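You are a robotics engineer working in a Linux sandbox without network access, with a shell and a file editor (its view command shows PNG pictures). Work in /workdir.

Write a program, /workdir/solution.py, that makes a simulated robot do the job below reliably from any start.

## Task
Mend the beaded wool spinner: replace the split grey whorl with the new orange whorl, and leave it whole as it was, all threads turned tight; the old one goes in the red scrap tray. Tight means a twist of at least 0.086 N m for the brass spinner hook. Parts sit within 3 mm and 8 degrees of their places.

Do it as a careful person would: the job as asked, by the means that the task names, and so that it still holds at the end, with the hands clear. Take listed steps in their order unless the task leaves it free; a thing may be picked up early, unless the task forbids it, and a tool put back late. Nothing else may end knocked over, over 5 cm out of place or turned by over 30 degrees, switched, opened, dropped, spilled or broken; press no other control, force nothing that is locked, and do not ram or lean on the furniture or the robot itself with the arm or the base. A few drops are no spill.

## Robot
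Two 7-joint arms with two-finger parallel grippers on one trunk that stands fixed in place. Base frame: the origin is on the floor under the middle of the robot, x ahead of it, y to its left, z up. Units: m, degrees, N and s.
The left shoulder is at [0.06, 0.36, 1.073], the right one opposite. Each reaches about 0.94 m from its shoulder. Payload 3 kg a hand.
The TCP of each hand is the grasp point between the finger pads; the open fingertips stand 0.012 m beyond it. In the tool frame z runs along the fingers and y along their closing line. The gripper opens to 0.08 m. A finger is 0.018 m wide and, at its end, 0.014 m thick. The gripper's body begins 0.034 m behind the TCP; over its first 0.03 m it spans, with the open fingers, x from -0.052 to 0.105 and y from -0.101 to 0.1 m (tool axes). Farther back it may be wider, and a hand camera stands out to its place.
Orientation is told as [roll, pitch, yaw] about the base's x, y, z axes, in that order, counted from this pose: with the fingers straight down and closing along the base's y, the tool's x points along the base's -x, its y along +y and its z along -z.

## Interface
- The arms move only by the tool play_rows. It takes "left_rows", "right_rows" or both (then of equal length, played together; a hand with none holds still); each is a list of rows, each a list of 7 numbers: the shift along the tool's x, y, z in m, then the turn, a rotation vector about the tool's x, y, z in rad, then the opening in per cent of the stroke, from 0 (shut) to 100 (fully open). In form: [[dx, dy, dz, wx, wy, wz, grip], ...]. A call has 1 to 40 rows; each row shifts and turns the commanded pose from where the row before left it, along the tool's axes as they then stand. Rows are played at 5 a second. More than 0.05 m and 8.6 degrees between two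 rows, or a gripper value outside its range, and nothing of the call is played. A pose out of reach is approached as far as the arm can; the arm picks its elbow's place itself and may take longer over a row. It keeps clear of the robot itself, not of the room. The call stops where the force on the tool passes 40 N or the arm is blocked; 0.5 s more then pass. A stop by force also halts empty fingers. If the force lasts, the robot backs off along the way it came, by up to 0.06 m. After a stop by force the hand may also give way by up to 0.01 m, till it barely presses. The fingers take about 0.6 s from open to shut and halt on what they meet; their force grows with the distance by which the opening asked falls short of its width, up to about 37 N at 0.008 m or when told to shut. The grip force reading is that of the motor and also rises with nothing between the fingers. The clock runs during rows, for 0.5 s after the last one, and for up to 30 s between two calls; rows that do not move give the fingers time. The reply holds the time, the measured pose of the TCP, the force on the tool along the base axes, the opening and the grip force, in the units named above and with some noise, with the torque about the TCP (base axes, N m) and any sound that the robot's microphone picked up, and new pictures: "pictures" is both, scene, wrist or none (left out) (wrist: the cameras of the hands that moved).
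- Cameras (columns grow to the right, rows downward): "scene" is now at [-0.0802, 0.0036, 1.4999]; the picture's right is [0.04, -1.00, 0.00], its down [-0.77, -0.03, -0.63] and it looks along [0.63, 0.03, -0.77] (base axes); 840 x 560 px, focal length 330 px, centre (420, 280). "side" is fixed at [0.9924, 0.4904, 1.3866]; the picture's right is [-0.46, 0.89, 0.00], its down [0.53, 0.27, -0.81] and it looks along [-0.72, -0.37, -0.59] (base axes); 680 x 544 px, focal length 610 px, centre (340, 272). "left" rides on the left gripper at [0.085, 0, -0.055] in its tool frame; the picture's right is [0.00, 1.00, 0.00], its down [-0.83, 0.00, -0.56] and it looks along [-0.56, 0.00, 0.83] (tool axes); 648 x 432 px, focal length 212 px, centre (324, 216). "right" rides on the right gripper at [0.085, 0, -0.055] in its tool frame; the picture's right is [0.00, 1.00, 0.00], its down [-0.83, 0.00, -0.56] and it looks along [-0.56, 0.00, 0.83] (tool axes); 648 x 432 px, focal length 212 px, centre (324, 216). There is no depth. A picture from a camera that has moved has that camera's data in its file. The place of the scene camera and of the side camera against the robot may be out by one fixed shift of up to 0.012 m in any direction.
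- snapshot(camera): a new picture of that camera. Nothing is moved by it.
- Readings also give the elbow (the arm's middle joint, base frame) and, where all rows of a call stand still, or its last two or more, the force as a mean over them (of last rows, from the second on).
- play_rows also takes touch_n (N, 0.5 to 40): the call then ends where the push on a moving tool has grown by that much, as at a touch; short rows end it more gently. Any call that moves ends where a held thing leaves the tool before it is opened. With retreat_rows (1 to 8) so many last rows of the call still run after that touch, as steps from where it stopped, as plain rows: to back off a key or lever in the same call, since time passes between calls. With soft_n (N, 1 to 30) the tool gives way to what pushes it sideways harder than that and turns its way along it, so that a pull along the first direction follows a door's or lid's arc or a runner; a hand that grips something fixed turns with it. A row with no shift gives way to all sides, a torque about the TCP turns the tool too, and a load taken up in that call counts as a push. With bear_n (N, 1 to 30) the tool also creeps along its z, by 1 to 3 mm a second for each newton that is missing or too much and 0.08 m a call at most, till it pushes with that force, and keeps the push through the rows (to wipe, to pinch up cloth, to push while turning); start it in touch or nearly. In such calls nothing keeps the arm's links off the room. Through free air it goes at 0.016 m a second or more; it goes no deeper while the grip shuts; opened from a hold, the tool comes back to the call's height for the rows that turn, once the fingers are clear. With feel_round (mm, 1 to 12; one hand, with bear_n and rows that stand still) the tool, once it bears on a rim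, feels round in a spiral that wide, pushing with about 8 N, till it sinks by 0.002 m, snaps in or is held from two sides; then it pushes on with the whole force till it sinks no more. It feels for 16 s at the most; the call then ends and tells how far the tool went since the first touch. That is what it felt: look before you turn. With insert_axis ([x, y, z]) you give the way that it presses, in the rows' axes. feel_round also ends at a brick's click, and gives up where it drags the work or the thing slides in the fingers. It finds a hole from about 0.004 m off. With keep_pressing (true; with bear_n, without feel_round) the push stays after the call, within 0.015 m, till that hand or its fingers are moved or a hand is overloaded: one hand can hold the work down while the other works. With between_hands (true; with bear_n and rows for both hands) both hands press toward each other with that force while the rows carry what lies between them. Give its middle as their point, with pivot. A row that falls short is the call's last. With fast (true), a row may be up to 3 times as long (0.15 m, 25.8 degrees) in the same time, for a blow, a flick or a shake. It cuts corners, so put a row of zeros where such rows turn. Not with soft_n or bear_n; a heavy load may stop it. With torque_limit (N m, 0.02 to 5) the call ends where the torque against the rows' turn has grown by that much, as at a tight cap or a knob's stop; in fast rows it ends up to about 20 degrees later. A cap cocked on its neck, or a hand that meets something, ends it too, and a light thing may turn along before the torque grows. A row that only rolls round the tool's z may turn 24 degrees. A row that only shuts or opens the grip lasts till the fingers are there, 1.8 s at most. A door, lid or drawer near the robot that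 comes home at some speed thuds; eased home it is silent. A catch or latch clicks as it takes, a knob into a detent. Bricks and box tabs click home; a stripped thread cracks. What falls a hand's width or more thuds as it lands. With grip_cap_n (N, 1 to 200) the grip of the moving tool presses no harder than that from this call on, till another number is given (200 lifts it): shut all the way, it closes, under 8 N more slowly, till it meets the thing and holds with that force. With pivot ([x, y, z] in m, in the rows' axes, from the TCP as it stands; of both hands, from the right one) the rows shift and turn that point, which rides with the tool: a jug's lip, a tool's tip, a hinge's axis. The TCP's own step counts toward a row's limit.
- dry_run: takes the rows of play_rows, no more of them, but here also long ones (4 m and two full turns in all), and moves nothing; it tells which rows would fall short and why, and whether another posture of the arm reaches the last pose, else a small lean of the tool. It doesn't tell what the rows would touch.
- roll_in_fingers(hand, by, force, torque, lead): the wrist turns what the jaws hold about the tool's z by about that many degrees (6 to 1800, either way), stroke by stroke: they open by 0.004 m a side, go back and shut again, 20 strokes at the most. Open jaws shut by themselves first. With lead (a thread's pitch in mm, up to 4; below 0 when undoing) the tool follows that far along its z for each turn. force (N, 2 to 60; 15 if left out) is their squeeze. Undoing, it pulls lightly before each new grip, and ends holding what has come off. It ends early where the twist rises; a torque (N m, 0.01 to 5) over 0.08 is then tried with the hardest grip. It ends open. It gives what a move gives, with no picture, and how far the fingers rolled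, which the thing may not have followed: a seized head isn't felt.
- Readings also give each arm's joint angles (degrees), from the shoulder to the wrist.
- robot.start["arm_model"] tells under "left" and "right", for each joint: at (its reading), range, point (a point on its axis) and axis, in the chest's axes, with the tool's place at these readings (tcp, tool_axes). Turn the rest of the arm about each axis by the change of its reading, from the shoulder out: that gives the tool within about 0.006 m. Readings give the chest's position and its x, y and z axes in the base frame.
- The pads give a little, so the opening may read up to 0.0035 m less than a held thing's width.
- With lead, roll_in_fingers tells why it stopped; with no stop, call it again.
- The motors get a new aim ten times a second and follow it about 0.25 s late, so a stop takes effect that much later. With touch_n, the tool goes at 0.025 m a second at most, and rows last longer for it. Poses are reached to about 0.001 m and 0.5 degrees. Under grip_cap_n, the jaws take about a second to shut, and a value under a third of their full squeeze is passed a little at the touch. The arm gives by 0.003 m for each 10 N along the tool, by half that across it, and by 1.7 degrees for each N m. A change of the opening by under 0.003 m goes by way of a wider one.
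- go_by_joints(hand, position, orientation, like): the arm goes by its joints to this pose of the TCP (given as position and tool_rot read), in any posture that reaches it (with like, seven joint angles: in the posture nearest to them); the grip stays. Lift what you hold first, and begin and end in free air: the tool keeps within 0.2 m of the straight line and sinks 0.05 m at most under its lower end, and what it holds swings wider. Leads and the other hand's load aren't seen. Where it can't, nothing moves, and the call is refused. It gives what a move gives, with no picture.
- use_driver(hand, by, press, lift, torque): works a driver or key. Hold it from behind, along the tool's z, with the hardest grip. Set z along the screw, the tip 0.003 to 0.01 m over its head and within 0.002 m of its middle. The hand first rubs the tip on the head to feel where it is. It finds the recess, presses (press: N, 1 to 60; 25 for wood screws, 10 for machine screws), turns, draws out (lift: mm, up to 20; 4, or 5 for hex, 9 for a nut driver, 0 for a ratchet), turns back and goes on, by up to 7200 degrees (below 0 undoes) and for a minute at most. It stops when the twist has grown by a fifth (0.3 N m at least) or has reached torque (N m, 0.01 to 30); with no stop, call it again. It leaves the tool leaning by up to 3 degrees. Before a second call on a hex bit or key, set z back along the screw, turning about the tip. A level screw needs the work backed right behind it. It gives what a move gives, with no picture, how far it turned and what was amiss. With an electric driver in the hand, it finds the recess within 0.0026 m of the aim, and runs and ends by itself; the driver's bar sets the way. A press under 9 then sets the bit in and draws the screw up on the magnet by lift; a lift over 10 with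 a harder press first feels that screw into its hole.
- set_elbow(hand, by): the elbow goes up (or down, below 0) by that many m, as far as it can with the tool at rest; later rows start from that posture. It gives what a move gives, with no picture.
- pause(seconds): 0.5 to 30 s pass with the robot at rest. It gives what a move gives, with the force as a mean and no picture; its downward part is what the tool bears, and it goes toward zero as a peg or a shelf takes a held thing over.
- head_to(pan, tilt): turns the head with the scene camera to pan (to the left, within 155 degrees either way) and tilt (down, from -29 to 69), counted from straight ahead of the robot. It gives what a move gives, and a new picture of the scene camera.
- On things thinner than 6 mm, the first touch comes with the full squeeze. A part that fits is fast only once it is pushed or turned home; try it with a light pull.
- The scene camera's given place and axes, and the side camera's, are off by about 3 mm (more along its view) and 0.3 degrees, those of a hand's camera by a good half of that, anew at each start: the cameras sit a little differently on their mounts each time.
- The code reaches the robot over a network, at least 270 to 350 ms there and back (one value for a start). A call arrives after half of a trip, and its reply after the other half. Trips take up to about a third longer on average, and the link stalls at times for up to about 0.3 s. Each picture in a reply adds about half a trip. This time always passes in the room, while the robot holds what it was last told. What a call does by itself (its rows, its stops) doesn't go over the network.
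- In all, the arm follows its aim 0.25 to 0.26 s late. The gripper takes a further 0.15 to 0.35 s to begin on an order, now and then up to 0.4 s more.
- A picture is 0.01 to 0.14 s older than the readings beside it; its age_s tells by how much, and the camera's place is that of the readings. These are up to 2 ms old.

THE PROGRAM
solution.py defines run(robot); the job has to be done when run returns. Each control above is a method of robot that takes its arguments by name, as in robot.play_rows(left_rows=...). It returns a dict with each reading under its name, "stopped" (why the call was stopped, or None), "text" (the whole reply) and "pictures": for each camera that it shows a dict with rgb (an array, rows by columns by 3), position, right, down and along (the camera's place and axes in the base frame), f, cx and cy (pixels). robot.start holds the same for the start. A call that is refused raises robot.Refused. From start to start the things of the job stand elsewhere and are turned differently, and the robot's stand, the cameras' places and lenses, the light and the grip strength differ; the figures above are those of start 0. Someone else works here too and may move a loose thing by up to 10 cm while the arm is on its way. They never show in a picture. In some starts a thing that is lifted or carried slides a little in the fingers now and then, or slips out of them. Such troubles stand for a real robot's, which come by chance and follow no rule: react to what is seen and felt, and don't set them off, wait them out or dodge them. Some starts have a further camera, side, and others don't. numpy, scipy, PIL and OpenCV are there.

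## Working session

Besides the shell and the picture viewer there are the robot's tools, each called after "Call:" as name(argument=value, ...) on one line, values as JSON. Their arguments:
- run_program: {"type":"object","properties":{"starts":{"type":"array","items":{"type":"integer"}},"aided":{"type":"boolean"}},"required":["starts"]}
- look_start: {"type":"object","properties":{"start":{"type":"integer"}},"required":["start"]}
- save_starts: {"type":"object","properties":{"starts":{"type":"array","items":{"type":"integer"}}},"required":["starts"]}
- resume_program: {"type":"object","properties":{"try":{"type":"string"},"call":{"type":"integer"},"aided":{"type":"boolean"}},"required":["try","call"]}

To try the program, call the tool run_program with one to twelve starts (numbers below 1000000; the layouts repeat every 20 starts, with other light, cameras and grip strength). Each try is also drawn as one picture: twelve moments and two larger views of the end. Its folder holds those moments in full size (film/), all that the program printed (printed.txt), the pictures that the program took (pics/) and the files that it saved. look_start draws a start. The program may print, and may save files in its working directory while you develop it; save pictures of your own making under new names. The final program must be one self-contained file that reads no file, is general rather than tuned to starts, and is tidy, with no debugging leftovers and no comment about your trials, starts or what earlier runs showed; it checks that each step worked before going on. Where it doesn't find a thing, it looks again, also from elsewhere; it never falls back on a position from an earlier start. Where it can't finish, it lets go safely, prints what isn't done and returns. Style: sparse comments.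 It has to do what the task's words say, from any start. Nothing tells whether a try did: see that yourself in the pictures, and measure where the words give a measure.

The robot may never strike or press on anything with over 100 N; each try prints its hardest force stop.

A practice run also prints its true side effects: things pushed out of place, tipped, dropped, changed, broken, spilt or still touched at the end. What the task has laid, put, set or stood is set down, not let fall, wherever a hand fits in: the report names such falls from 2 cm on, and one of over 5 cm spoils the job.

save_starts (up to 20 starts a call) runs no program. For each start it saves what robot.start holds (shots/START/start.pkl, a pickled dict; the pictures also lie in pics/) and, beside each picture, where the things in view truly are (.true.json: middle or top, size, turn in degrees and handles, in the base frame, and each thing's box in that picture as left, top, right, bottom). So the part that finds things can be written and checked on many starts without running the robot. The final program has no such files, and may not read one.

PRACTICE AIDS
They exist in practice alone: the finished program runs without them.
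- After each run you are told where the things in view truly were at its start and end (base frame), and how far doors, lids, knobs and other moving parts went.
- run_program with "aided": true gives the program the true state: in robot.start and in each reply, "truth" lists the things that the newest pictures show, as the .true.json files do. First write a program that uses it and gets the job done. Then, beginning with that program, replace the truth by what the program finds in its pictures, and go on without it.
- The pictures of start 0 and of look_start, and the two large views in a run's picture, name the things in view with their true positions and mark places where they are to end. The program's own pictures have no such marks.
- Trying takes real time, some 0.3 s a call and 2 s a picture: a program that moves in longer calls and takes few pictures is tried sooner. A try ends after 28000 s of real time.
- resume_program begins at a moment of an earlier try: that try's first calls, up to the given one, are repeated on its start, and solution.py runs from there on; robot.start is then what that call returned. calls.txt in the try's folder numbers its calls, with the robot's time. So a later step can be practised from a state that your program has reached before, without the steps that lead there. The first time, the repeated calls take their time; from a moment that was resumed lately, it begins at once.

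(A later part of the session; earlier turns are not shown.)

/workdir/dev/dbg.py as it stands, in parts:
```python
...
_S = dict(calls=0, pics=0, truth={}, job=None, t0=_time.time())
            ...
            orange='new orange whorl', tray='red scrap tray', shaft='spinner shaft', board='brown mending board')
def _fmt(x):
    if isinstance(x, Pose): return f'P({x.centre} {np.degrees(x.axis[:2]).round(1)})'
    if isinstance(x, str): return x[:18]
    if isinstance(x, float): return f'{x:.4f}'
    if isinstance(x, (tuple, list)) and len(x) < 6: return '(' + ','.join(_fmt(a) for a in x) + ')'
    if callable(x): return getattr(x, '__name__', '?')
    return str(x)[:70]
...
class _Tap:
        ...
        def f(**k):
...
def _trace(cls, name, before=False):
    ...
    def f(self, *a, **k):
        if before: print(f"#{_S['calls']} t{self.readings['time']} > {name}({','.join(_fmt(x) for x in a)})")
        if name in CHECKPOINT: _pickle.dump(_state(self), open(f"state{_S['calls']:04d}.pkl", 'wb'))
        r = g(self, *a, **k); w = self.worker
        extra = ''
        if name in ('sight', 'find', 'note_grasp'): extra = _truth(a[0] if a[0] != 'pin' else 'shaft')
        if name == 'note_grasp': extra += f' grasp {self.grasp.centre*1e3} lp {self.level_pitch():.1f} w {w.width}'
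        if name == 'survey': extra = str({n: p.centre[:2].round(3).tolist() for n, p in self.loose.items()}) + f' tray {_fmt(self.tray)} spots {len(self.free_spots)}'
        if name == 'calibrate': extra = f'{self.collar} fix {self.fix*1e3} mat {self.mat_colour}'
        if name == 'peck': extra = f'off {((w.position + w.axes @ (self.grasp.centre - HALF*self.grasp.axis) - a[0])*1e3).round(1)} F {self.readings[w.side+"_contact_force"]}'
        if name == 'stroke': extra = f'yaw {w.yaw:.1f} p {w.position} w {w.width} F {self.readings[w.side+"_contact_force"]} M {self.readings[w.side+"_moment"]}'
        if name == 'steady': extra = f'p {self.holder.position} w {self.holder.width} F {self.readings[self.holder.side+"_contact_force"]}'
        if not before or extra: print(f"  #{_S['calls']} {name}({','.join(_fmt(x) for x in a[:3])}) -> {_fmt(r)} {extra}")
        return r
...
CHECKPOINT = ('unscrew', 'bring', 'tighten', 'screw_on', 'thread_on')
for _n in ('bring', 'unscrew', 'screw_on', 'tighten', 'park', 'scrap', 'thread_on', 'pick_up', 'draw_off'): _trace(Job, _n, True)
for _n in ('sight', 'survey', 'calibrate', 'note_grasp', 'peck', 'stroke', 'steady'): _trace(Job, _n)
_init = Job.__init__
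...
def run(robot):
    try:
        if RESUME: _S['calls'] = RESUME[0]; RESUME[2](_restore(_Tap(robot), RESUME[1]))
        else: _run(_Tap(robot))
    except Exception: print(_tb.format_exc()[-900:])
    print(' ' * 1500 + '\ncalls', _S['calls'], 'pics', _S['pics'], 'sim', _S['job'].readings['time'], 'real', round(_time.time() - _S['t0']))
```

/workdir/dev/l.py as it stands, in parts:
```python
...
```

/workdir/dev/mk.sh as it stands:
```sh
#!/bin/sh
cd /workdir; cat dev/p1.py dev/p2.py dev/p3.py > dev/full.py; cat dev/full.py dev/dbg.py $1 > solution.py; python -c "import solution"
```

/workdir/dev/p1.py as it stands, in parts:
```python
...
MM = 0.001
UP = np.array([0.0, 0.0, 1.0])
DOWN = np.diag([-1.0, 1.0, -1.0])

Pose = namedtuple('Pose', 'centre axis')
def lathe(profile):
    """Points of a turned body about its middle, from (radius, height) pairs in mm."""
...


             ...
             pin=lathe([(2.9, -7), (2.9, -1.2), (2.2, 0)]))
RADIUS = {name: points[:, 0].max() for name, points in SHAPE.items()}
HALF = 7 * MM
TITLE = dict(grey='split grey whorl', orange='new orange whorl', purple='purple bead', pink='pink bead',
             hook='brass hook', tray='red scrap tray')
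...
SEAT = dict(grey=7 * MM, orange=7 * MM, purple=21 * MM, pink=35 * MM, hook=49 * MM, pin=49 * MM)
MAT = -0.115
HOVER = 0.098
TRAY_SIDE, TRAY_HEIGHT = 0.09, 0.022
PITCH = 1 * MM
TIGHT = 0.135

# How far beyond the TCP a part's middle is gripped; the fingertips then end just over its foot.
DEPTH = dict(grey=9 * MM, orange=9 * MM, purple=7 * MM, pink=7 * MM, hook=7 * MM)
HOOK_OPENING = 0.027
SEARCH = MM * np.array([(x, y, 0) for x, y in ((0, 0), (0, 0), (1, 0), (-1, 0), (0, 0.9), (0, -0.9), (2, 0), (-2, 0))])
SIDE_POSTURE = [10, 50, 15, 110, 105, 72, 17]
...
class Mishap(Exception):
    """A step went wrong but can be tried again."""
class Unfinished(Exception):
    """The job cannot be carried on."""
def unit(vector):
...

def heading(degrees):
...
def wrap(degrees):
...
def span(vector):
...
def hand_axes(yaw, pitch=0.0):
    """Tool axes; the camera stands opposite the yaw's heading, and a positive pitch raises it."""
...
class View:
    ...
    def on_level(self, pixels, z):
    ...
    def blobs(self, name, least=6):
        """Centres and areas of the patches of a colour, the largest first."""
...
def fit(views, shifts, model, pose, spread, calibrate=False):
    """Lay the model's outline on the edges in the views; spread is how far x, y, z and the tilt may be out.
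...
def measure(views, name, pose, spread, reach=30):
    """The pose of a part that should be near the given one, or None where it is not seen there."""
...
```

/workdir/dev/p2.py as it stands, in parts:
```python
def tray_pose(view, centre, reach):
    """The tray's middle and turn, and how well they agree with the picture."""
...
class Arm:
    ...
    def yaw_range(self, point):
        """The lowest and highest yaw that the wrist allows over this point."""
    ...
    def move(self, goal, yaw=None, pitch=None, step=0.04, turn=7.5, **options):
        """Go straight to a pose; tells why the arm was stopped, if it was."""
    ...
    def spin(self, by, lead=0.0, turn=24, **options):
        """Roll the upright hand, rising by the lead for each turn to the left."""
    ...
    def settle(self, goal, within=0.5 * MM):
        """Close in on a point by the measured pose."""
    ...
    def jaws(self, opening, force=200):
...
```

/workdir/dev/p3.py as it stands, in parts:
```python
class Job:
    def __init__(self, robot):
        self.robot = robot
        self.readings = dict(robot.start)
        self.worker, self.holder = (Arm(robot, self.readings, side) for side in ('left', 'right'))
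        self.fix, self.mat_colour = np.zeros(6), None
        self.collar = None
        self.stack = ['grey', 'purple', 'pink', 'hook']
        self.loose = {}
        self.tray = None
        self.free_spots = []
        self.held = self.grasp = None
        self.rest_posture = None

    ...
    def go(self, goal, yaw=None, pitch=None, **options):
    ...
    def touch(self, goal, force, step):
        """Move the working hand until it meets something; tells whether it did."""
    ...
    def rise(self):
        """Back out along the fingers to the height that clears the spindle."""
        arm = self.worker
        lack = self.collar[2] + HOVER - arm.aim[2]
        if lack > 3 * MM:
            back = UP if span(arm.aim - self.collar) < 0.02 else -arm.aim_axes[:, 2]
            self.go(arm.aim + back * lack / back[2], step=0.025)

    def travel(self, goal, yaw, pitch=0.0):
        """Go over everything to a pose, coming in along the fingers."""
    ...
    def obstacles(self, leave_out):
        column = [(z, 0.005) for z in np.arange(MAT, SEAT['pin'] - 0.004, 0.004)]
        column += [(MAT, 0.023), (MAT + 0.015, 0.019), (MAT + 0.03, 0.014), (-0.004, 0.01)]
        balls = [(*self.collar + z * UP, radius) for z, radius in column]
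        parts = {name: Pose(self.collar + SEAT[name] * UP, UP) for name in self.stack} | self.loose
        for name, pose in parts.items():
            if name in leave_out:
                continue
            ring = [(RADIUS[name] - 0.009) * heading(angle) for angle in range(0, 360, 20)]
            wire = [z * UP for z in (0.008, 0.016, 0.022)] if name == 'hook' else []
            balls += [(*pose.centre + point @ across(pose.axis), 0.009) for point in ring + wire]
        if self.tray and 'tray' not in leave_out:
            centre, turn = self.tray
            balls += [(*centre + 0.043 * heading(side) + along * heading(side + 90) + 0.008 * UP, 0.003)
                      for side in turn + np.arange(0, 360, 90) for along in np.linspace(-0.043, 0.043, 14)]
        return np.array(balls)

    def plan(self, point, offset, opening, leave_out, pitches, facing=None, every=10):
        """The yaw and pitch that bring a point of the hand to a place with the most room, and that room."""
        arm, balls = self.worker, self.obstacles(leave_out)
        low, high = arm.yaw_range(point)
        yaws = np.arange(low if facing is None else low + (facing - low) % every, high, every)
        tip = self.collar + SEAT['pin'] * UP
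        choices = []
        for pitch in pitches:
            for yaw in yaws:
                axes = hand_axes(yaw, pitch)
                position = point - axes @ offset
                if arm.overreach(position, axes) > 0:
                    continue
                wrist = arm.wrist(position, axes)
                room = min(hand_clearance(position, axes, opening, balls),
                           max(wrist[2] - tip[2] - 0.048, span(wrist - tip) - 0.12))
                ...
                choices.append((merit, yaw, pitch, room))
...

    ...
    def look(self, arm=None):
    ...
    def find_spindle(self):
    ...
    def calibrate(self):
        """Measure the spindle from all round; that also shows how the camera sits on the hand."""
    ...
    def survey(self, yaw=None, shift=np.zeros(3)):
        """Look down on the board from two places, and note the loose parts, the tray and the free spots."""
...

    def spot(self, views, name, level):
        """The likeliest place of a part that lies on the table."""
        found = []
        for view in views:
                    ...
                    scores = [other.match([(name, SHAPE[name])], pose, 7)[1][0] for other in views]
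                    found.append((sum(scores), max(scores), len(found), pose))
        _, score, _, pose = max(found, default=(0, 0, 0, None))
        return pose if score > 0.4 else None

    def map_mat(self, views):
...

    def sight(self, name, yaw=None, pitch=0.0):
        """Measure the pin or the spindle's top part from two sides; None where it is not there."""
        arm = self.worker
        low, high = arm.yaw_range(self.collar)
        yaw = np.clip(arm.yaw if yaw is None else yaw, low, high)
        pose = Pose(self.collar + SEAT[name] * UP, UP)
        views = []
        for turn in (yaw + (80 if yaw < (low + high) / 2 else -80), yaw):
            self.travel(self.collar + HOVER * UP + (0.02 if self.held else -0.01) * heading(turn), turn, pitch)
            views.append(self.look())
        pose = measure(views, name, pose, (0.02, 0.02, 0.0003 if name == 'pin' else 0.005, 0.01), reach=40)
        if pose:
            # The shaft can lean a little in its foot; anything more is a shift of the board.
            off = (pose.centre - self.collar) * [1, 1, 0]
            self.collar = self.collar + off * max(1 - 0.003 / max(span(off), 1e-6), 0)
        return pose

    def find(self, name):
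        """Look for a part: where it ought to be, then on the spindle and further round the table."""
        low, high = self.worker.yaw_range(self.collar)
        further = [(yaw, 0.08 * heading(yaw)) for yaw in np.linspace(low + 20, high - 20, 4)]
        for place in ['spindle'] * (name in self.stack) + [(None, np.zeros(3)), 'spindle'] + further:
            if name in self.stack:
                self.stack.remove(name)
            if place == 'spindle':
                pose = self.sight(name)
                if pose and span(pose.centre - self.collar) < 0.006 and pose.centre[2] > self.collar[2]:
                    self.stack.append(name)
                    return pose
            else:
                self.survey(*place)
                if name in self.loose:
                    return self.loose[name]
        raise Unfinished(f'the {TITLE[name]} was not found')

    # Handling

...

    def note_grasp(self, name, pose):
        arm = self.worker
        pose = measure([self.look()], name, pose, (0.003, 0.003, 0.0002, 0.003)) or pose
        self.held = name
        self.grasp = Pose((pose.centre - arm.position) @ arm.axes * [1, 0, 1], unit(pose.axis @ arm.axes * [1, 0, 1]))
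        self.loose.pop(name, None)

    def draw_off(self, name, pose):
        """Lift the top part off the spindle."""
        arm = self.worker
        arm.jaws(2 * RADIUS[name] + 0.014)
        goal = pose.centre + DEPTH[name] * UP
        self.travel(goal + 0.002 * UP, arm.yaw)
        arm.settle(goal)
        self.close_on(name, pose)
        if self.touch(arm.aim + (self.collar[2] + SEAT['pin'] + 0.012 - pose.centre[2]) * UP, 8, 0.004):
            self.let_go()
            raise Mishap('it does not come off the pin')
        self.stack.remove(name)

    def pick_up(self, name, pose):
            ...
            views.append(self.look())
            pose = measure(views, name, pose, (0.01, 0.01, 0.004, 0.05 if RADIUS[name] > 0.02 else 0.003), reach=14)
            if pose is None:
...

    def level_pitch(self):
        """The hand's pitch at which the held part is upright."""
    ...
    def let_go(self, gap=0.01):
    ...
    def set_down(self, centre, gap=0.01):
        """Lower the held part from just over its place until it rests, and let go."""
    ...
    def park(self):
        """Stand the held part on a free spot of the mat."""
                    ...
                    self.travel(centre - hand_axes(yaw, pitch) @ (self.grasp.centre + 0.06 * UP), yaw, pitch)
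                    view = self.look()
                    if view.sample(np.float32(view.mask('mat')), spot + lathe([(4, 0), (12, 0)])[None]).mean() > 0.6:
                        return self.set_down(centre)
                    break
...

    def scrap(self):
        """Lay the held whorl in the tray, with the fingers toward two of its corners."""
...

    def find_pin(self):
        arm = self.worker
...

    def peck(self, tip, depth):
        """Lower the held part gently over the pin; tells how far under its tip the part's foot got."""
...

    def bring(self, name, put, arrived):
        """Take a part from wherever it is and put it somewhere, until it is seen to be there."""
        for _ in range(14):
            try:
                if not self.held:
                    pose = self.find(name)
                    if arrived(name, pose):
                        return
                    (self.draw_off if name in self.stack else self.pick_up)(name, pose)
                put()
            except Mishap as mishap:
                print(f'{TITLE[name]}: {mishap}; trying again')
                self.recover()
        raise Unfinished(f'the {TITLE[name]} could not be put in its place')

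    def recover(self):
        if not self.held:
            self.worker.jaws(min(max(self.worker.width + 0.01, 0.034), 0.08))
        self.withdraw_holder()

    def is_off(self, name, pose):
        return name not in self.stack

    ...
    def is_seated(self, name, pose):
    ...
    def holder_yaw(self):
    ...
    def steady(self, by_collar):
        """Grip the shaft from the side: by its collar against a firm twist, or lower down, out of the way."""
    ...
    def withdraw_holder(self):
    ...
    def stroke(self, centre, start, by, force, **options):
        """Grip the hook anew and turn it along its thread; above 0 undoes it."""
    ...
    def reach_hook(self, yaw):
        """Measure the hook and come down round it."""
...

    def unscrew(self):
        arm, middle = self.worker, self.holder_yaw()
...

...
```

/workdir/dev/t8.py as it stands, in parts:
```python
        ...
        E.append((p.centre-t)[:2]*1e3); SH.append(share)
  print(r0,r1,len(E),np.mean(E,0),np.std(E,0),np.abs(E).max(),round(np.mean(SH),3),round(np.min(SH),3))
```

View /workdir/pics/v.png

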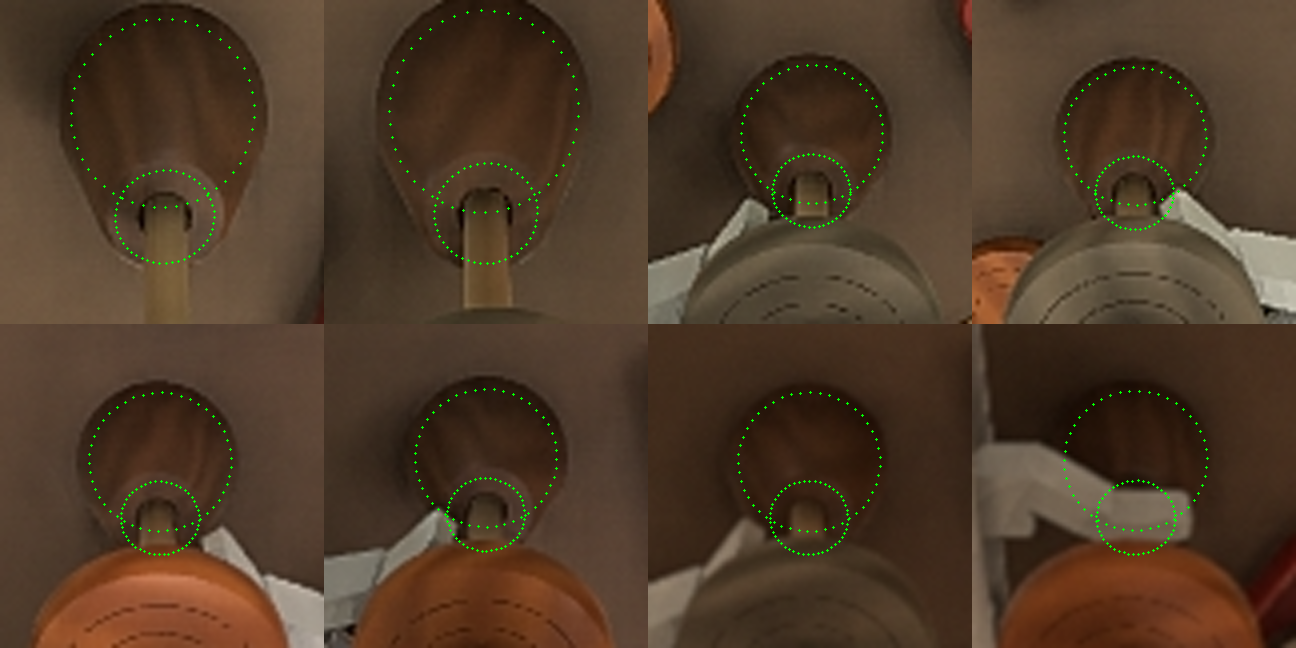

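```bash
cd /workdir; sed -i 's/for r0,r1 in .*:$/for r0,r1 in [(25.5,12),(26,12),(26.5,12)]:/' dev/t8.py; sed -i 's/^  print(r0,r1,len(E)/  if r0==26: print(np.round(E,1).tolist(),np.round(SH,2))\n  print(r0,r1,len(E)/' dev/t8.py; python dev/t8.py
```

```text
25.5 12 64 [-0.2  0.3] [0.7 0.9] 2.3607322877496477 0.558 0.258
[[0.2, 0.5], [-0.3, 0.4], [-0.3, 0.6], [-0.0, 0.7], [0.6, 0.1], [0.4, -0.1], [0.4, 0.3], [-0.2, -0.4], [-0.2, -0.3], [-0.3, -0.2], [-0.4, -0.1], [-0.1, -0.4], [0.1, -0.1], [0.0, 0.1], [-0.0, -0.1], [0.4, -0.3], [-0.7, -0.9], [-0.8, -1.1], [-0.4, -1.2], [-0.2, -1.2], [-0.3, -1.0], [-0.2, -1.1], [-0.2, -1.2], [0.0, -1.0], [-0.0, -1.1], [0.0, -1.0], [-0.1, -1.1], [-0.3, -1.0], [-0.2, -1.1], [-0.6, -1.6], [-0.4, -1.1], [-0.2, -1.1], [0.0, -1.0], [-0.8, 0.8], [-0.3, 2.0], [-1.1, 1.4], [-1.3, 1.4], [-1.1, 1.4], [-0.9, 1.3], [-0.8, 1.7], [-0.9, 1.3], [-0.7, 1.6], [-1.3, 1.4], [-1.6, 1.1], [-0.3, 0.6], [-0.3, 0.5], [-0.5, 0.3], [-0.6, 0.6], [0.6, 0.4], [0.9, 0.2], [0.7, -0.1], [0.8, 0.0], [0.7, 0.2], [0.7, 0.2], [0.8, 0.3], [0.7, 0.1], [0.8, 0.2], [0.5, 0.2], [0.6, 0.1], [0.2, 0.5], [0.3, 0.7], [0.7, -0.3], [0.8, 0.9], [1.5, 1.1]] [0.6 0.6 0.6 0.6 0.5 0.7 0.8 0.7 0.7 0.7 0.8 0.3 0.3 0.3 0.3 0.6 0.7 0.7 0.8 0.8 0.7 0.7 0.8 0.7 0.7 0.7 0.7 0.7 0.8 0.3 0.3 0.3 0.7 0.6 0.5 0.5 0.5 0.5 0.4 0.5 0.5 0.5 0.6 0.6 0.3 0.3 0.3 0.5 0.7
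 0.7 0.8 0.8 0.8 0.8 0.9 0.8 0.7 0.8 0.9 0.4 0.3 0.3 0.3 0.8]
26 12 64 [-0.1  0.1] [0.6 0.9] 2.0289850857211773 0.594 0.281
26.5 12 64 [ 0.1 -0.1] [0.7 1. ] 2.207545937984834 0.585 0.273
```

```bash
cd /workdir; cp dev/p1.py dev/p1_v1.bak; cp dev/p2.py dev/p2_v1.bak; cp dev/p3.py dev/p3_v1.bak; python - <<'EOF'
import re
s=open('dev/p1.py').read()
s=s.replace("""RADIUS = {name""","""FOOT = lathe([(26, 0), (12, 44)])
RADIUS = {name""")
s=s.replace("""SEARCH = MM * np.array([(x, y, 0) for x, y in ((0, 0), (0, 0), (1, 0), (-1, 0), (0, 0.9), (0, -0.9), (2, 0), (-2, 0))])""",
"""SEARCH = MM * np.array([(x, y, 0) for x, y in ((0, 0), (0, 0), (1.5, 0), (-1.5, 0), (0, 1.2), (0, -1.2), (3, 0), (-3, 0))])""")
open('dev/p1.py','w').write(s)

s=open('dev/p3.py').read()
def rep(a,b,n=1):
    global s
    assert s.count(a)==n,(a,s.count(a))
    s=s.replace(a,b)
def between(a,b,new):
    global s
    i=s.index(a); j=s.index(b,i) if b else len(s)
    s=s[:i]+new+s[j:]
rep("[(MAT, 0.023), (MAT + 0.015, 0.019), (MAT + 0.03, 0.014), (-0.004, 0.01)]","[(MAT, 0.026), (MAT + 0.017, 0.021), (MAT + 0.033, 0.016), (-0.004, 0.01)]")
between("    def plan(","        tip = self.collar",'''    def plan(self, point, offset, opening, leave_out, pitches, yaws=np.arange(0, 360, 10)):
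        """The yaw and pitch that bring a point of the hand to a place with the most room, and that room."""
        arm, balls = self.worker, self.obstacles(leave_out)
        low, high = arm.yaw_range(point)
        yaws = [yaw for yaw in low + (yaws - low) % 360 if yaw < high]
''')
between("        self.loose = {}\n        for name in ('grey'","    def spot(",'''        seen = {name: self.spot(views, name, level + HALF) for name in DEPTH if name not in self.stack and name != self.held}
        seen = {name: pose for name, pose in seen.items() if pose}
        self.loose.update(seen)
        trays = [tray_pose(view, view.on_level(pixel, level + TRAY_HEIGHT / 2), 12)
                 for view in views for pixel, _ in view.blobs('tray', 400)[:2]]
        trays = [tray for tray in trays if tray[2] > 0.4 and span(tray[0] - self.collar) < 0.45]
        if trays:
            self.tray = max(trays, key=lambda tray: tray[2])[:2]
        self.map_mat(views)
        return seen

''')
rep("""                    found.append((sum(scores), max(scores), len(found), pose))
""","""                    # Much in a room is grey, so that colour only counts where both views agree.
                    found.append((sum(scores), (min if name == 'grey' else max)(scores), len(found), pose))
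""")
between("    def sight(","    def find(",'''    def sight(self, name, yaw=None, pitch=0.0):
        """Measure the pin or the spindle's top part from two sides; None where it is not there."""
        arm = self.worker
        low, high = arm.yaw_range(self.collar)
        yaw = np.clip(arm.yaw if yaw is None else yaw, low, high)
        views = []
        for turn in (yaw + (80 if yaw < (low + high) / 2 else -80), yaw):
            self.travel(self.collar + HOVER * UP + (0.02 if self.held else -0.01) * heading(turn), turn, pitch)
            views.append(self.look())
        self.check_grasp(views[-1])
        expected = Pose(self.collar + SEAT[name] * UP, UP)
        pose = measure(views, name, expected, (0.02, 0.02, 0.0003 if name == 'pin' else 0.005, 0.01), reach=40)
        if pose is None or not 0 < pose.centre[2] - self.collar[2] < SEAT['pin'] + 0.012:
            return None
        # The shaft can lean a little in its foot; anything more is a shift of the board.
        off = (pose.centre - self.collar) * LEVEL
        self.collar = self.collar + off * max(1 - 0.003 / max(span(off), 1e-6), 0)
        foot, share, _ = fit(views, np.zeros((2, 2)), [('foot', FOOT)], Pose(self.collar + MAT * UP, UP), (0.005, 0.005, 0.0002, 0.001))
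        if share > 0.45:
            self.collar = self.collar + (foot.centre - self.collar) * LEVEL
        return pose

''')
between("    def find(","    # Handling",'''    def find(self, name):
        """Look for a part: where it ought to be, then on the spindle and further round the table."""
        low, high = self.worker.yaw_range(self.collar)
        further = [(yaw, 0.08 * heading(yaw)) for yaw in np.linspace(low + 20, high - 20, 4)]
        for place in ['spindle'] * (name in self.stack) + [(), 'spindle'] + further:
            if name in self.stack:
                self.stack.remove(name)
            pose = self.sight(name) if place == 'spindle' else self.survey(*place).get(name)
            if pose:
                if place == 'spindle':
                    self.stack.append(name)
                    self.loose.pop(name, None)
                return pose
        raise Unfinished(f'the {TITLE[name]} was not found')

''')
between("    def note_grasp(","    def draw_off(",'''    def note_grasp(self, name, pose):
        self.held = name
        self.grasp = self.in_hand(measure([self.look()], name, pose, (0.003, 0.003, 0.0002, 0.003)) or pose)
        self.loose.pop(name, None)

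    def in_hand(self, pose):
        arm = self.worker
        return Pose((pose.centre - arm.position) @ arm.axes * [1, 0, 1], unit(pose.axis @ arm.axes * [1, 0, 1]))

    def check_grasp(self, view):
        """Note it where the held part has slid in the fingers."""
        if self.held:
            arm = self.worker
            pose = Pose(arm.position + arm.axes @ self.grasp.centre, arm.axes @ self.grasp.axis)
            seen = measure([view], self.held, pose, (0.003, 0.003, 0.003, 0.05 if self.held in WHORLS else 0.003), reach=25)
            if seen and np.linalg.norm(self.in_hand(seen).centre - self.grasp.centre) > 0.0025:
                self.grasp = self.in_hand(seen)

''')
rep("0.05 if RADIUS[name] > 0.02 else 0.003","0.05 if name in WHORLS else 0.003",2)
rep("""                    view = self.look()
                    if view.sample""","""                    view = self.look()
                    self.check_grasp(view)
                    if view.sample""")
between("    def scrap(","    def find_pin(",'''    def tray_plan(self):
        """The hand's yaw and pitch at the tray, and whether the fingers go in, toward two of its corners."""
        centre, turn = self.tray
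        arguments = centre, self.grasp.centre, 0.062, ['tray'], self.level_pitch() + np.array([0, -6, 6, -12, 12])
        for slack in (0, -6, 6):
            yaw, pitch, room = self.plan(*arguments, turn + slack + np.arange(45, 360, 90))
            if room > 0.005:
                return yaw, pitch, True
        yaw, pitch, room = self.plan(centre + 0.014 * UP, *arguments[1:])
        if room < 0.002:
            raise Unfinished('there is no room for the hand at the tray')
        return yaw, pitch, False

    def scrap(self):
        """Lay the held whorl in the tray."""
        arm = self.worker
        for _ in range(6):
            if self.tray is None:
                self.survey(arm.yaw + (120 if arm.yaw < np.mean(arm.yaw_range(self.collar)) else -120))
                continue
            (centre, turn), (yaw, pitch, fits) = self.tray, self.tray_plan()
            for distance in (0.13, 0.05):
                self.travel(centre - hand_axes(yaw, pitch) @ (self.grasp.centre + distance * UP), yaw, pitch)
                view = self.look()
                self.check_grasp(view)
                seen, seen_turn, score = tray_pose(view, centre, 60)
                self.tray = (seen, seen_turn) if score > 0.35 else None
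                if not self.tray or span(seen - centre) > 0.008 or abs(wrap(4 * (seen_turn - turn))) > 4 * 10:
                    break
                if distance > 0.1:
                    centre, turn, yaw = seen, seen_turn, yaw + wrap(4 * (seen_turn - turn)) / 4
            else:
                if fits:
                    return self.set_down(centre, gap=0.008)
                self.go(centre + 0.028 * UP - arm.aim_axes @ self.grasp.centre * LEVEL, touch_n=3)
                return self.let_go()
        raise Mishap('the tray was not found')

''')
rep("""                    (self.draw_off if name in self.stack else self.pick_up)(name, pose)
""","""                    take = self.pick_up if name in self.loose else self.unscrew if name == 'hook' else self.draw_off
                    take(name, pose)
""")
between("    def unscrew(",None,'''    def gap(self, centre):
        """How far the hook stands over its seat."""
        return centre[2] - self.collar[2] - SEAT['hook']

    def comes_off(self):
        """Pull lightly on the gripped hook, and go back where its thread holds."""
        before = self.worker.aim
        if self.touch(before + 0.006 * UP, 4, 0.001):
            self.worker.move(before)
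            return False
        return True

    def unscrew(self, name, pose):
        arm, middle = self.worker, self.holder_yaw()
        low = arm.yaw_range(self.collar)[0]
        self.travel(self.collar + HOVER * UP, middle)
        if self.gap(pose.centre) < 0.0015:
            self.steady(by_collar=True)
            self.stroke(self.reach_hook(middle - 45), middle - 45, 90, 200, turn=6)
            arm.jaws(HOOK_OPENING)
            arm.spin(-45)
        self.steady(by_collar=False)
        for attempt in range(4):
            centre = self.reach_hook(low)
            if attempt and self.gap(centre) < 0.0015:
                break
            for _ in range(4):
                self.stroke(centre, low, 288, 20)
                centre = centre + 0.8 * PITCH * UP
                if self.gap(centre) > 0.0052:
                    arm.jaws(0)
                    if self.comes_off():
                        self.stack.remove(name)
                        self.note_grasp(name, Pose(centre + 0.006 * UP, UP))
                        return self.withdraw_holder()
        raise Mishap('it does not come off')

    def screw_on(self):
        """Start the held hook on the thread and run it down."""
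        arm = self.worker
        high = arm.yaw_range(self.collar)[1]
        self.travel(self.collar + HOVER * UP, self.holder_yaw())
        self.steady(by_collar=False)
        pin = self.sight('pin', high, self.level_pitch())
        if pin is None:
            raise Mishap('the pin is not seen')
        for offset in SEARCH:
            self.peck(pin.centre + hand_axes(high) @ offset, 0.005)
            arm.spin(-288, PITCH, turn=12, torque_limit=0.1)
            if not self.comes_off():
                break
            arm.spin(high - arm.yaw)
        else:
            raise Mishap('it does not take the thread')
        centre = arm.position + arm.axes @ self.grasp.centre
        self.held = None
        self.stack.append('hook')
        strokes = 3
        for _ in range(4):
            for _ in range(strokes):
                self.stroke(centre, high, -288, 20)
                centre = centre - 0.8 * PITCH * UP
            centre = self.reach_hook(high)
            strokes = min(int((self.gap(centre) - 0.0003) / (0.8 * PITCH)), 3)
            if strokes < 1:
                break

    def tighten(self):
        """Turn the hook until a fresh grip twice meets the full twist at once."""
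        arm, middle = self.worker, self.holder_yaw()
        self.travel(self.collar + HOVER * UP, middle)
        self.steady(by_collar=True)
        centre = self.reach_hook(middle + 45)
        stops = 0
        for _ in range(16):
            stopped = self.stroke(centre, middle + 45, -90, 200, turn=2.4, torque_limit=TIGHT)
            stops = stops + 1 if stopped and 'torque' in stopped else 0
            if stops > 1 and middle + 45 - arm.yaw < 20:
                break
        else:
            raise Mishap('the hook does not get tight')
        self.recover()

    def straighten(self):
        """Stand the shaft upright in its foot, as it was."""
        arm = self.worker
        for _ in range(2):
            pose = self.find('hook')
            if not self.is_seated('hook', pose):
                raise Unfinished('the hook is not on its seat')
            lean = (pose.centre - self.collar) * LEVEL
            if span(lean) < 0.0012:
                break
            arm.jaws(HOOK_OPENING)
            self.travel(pose.centre + (DEPTH['hook'] + 0.001) * UP, arm.yaw)
            self.stroke(pose.centre, arm.yaw, 0, 10)
            arm.settle(arm.position - lean, 0.4 * MM)
            arm.jaws(HOOK_OPENING)

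    # The job

    def locate(self):
        self.find_spindle()
        self.calibrate()
        self.find('orange')

    def retire(self):
        """Set down what is still held, and take both hands clear."""
        for step in (self.recover, lambda: self.held and self.park(), self.lay_down, self.rise):
            try:
                step()
            except (Mishap, Unfinished, self.robot.Refused) as trouble:
                print(f'While clearing the hands: {trouble}')

    def lay_down(self):
        if self.held:
            self.touch(self.worker.aim - 0.25 * UP, 3, 0.003)
            self.let_go()

    def steps(self):
        def bring(name, put, arrived):
            return lambda: self.bring(name, put, arrived)

        return [('find the spinner and the new whorl', self.locate),
                *[(f'take off the {TITLE[name]}', bring(name, self.park, self.is_off)) for name in ('hook', 'pink', 'purple')],
                ('lay the grey whorl in the tray', bring('grey', self.scrap, self.is_scrapped)),
                *[(f'put on the {TITLE[name]}', bring(name, self.thread_on, self.is_seated)) for name in ('orange', 'purple', 'pink')],
                ('screw on the hook', bring('hook', self.screw_on, self.is_seated)),
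                ('tighten the hook', self.tighten),
                ('stand the spinner upright', self.straighten),
                ('see that the grey whorl lies in the tray', bring('grey', self.scrap, self.is_scrapped))]

    def attempt(self, title, step):
        for _ in range(TRIES):
            try:
                return step()
            except (Mishap, self.robot.Refused) as mishap:
                print(f'Could not {title}: {mishap}. Trying again.')
                self.recover()
        raise Unfinished(f'could not {title}')


def run(robot):
    job = Job(robot)
    to_do = job.steps()
    try:
        while to_do:
            job.attempt(*to_do[0])
            to_do.pop(0)
    except (Mishap, Unfinished, robot.Refused) as trouble:
        print(f'Stopped: {trouble}. Not done: {"; ".join(title for title, _ in to_do)}.')
    else:
        print('The spinner is mended.')
    finally:
        job.retire()
''')
between("    def bring(","    def is_off(",'''    def bring(self, name, put, arrived):
        """Take a part from wherever it is and put it somewhere, until it is seen to be there."""
        for _ in range(3):
            if not self.held:
                pose = self.find(name)
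                if arrived(name, pose):
                    return
                take = self.pick_up if name in self.loose else self.unscrew if name == 'hook' else self.draw_off
                take(name, pose)
            put()
        raise Mishap('it does not stay where it is put')

    def recover(self):
        """Free both hands of the spindle."""
        arm = self.worker
        if not self.held and arm.opening < HOOK_OPENING:
            arm.jaws(min(max(arm.width + 0.01, HOOK_OPENING), 0.08))
        if self.rest_posture is not None:
            self.rise()
            self.withdraw_holder()

''')
rep("""        arm = self.worker
        lack = self.collar[2] + HOVER - arm.aim[2]
""","""        arm = self.worker
        lack = 0 if self.collar is None else self.collar[2] + HOVER - arm.aim[2]
""")
open('dev/p3.py','w').write(s)
s=open('dev/p1.py').read()
rep("DOWN = np.diag","LEVEL = np.array([1.0, 1.0, 0.0])\nDOWN = np.diag")
rep("FOOT = lathe","WHORLS = 'grey', 'orange'\nFOOT = lathe")
rep("TIGHT = 0.135\n","TIGHT = 0.135\nTRIES = 10\n")
open('dev/p1.py','w').write(s)
s=open('dev/dbg.py').read()
rep("for _n in ('bring', 'unscrew',","for _n in ('bring', 'straighten', 'unscrew',")
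rep("'peck', 'stroke', 'steady')","'peck', 'stroke', 'steady', 'comes_off', 'tray_plan')")
rep("        if name == 'note_grasp': extra +=","        if name == 'sight': extra += f' collar {self.collar[:2]}' + (f' grasp {self.grasp.centre*1e3}' if self.held else '')\n        if name == 'note_grasp': extra +=")
rep("""        if not before or extra: print""","""        if name == 'survey': r0 = r; print(f"  #{_S['calls']} survey {extra} seen {list(r)}"); return r
        if not before or extra: print""")
rep("print(' ' * 1500 + '\\ncalls'","print('\\n'.join(_S.get('notes', [])) + '\\ncalls'")
open('dev/dbg.py','w').write(s)
EOF
sh dev/mk.sh; grep -n "def stroke" -A14 dev/p3.py
```

```text
468:    def stroke(self, centre, start, by, force, **options):
469-        """Grip the hook anew and turn it along its thread; above 0 undoes it."""
470-        arm = self.worker
471-        arm.jaws(HOOK_OPENING)
472-        if abs(arm.pitch) > 0.3:
473-            arm.move(centre + DEPTH['hook'] * UP, pitch=0)
474-        arm.spin(start - arm.yaw)
475-        arm.settle(centre + DEPTH['hook'] * UP, 0.7 * MM)
476-        arm.jaws(0, force)
477-        if abs(arm.width + 0.001 - 2 * RADIUS['hook']) > 0.004:
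478-            raise Mishap('the fingers did not close on it')
479-        return arm.spin(by, PITCH, **options)
480-
481-    def reach_hook(self, yaw):
482-        """Measure the hook and come down round it."""
```

```bash
cd /workdir; python - <<'EOF'
s=open('dev/dbg.py').read()
s=s.replace("def _fmt(x):","""import builtins as _b
def print(*a):
    t = ' '.join(map(str, a))
    with open('log.txt', 'a') as f: f.write(t + '\\n')
    if t.startswith(('Stopped', 'Traceback', 'The spinner', '\\ncalls', 'While')) or 'Error' in t: _b.print(t[-400:])
def _fmt(x):""",1)
open('dev/dbg.py','w').write(s)
EOF
sh dev/mk.sh
```

```text
(no output)
```

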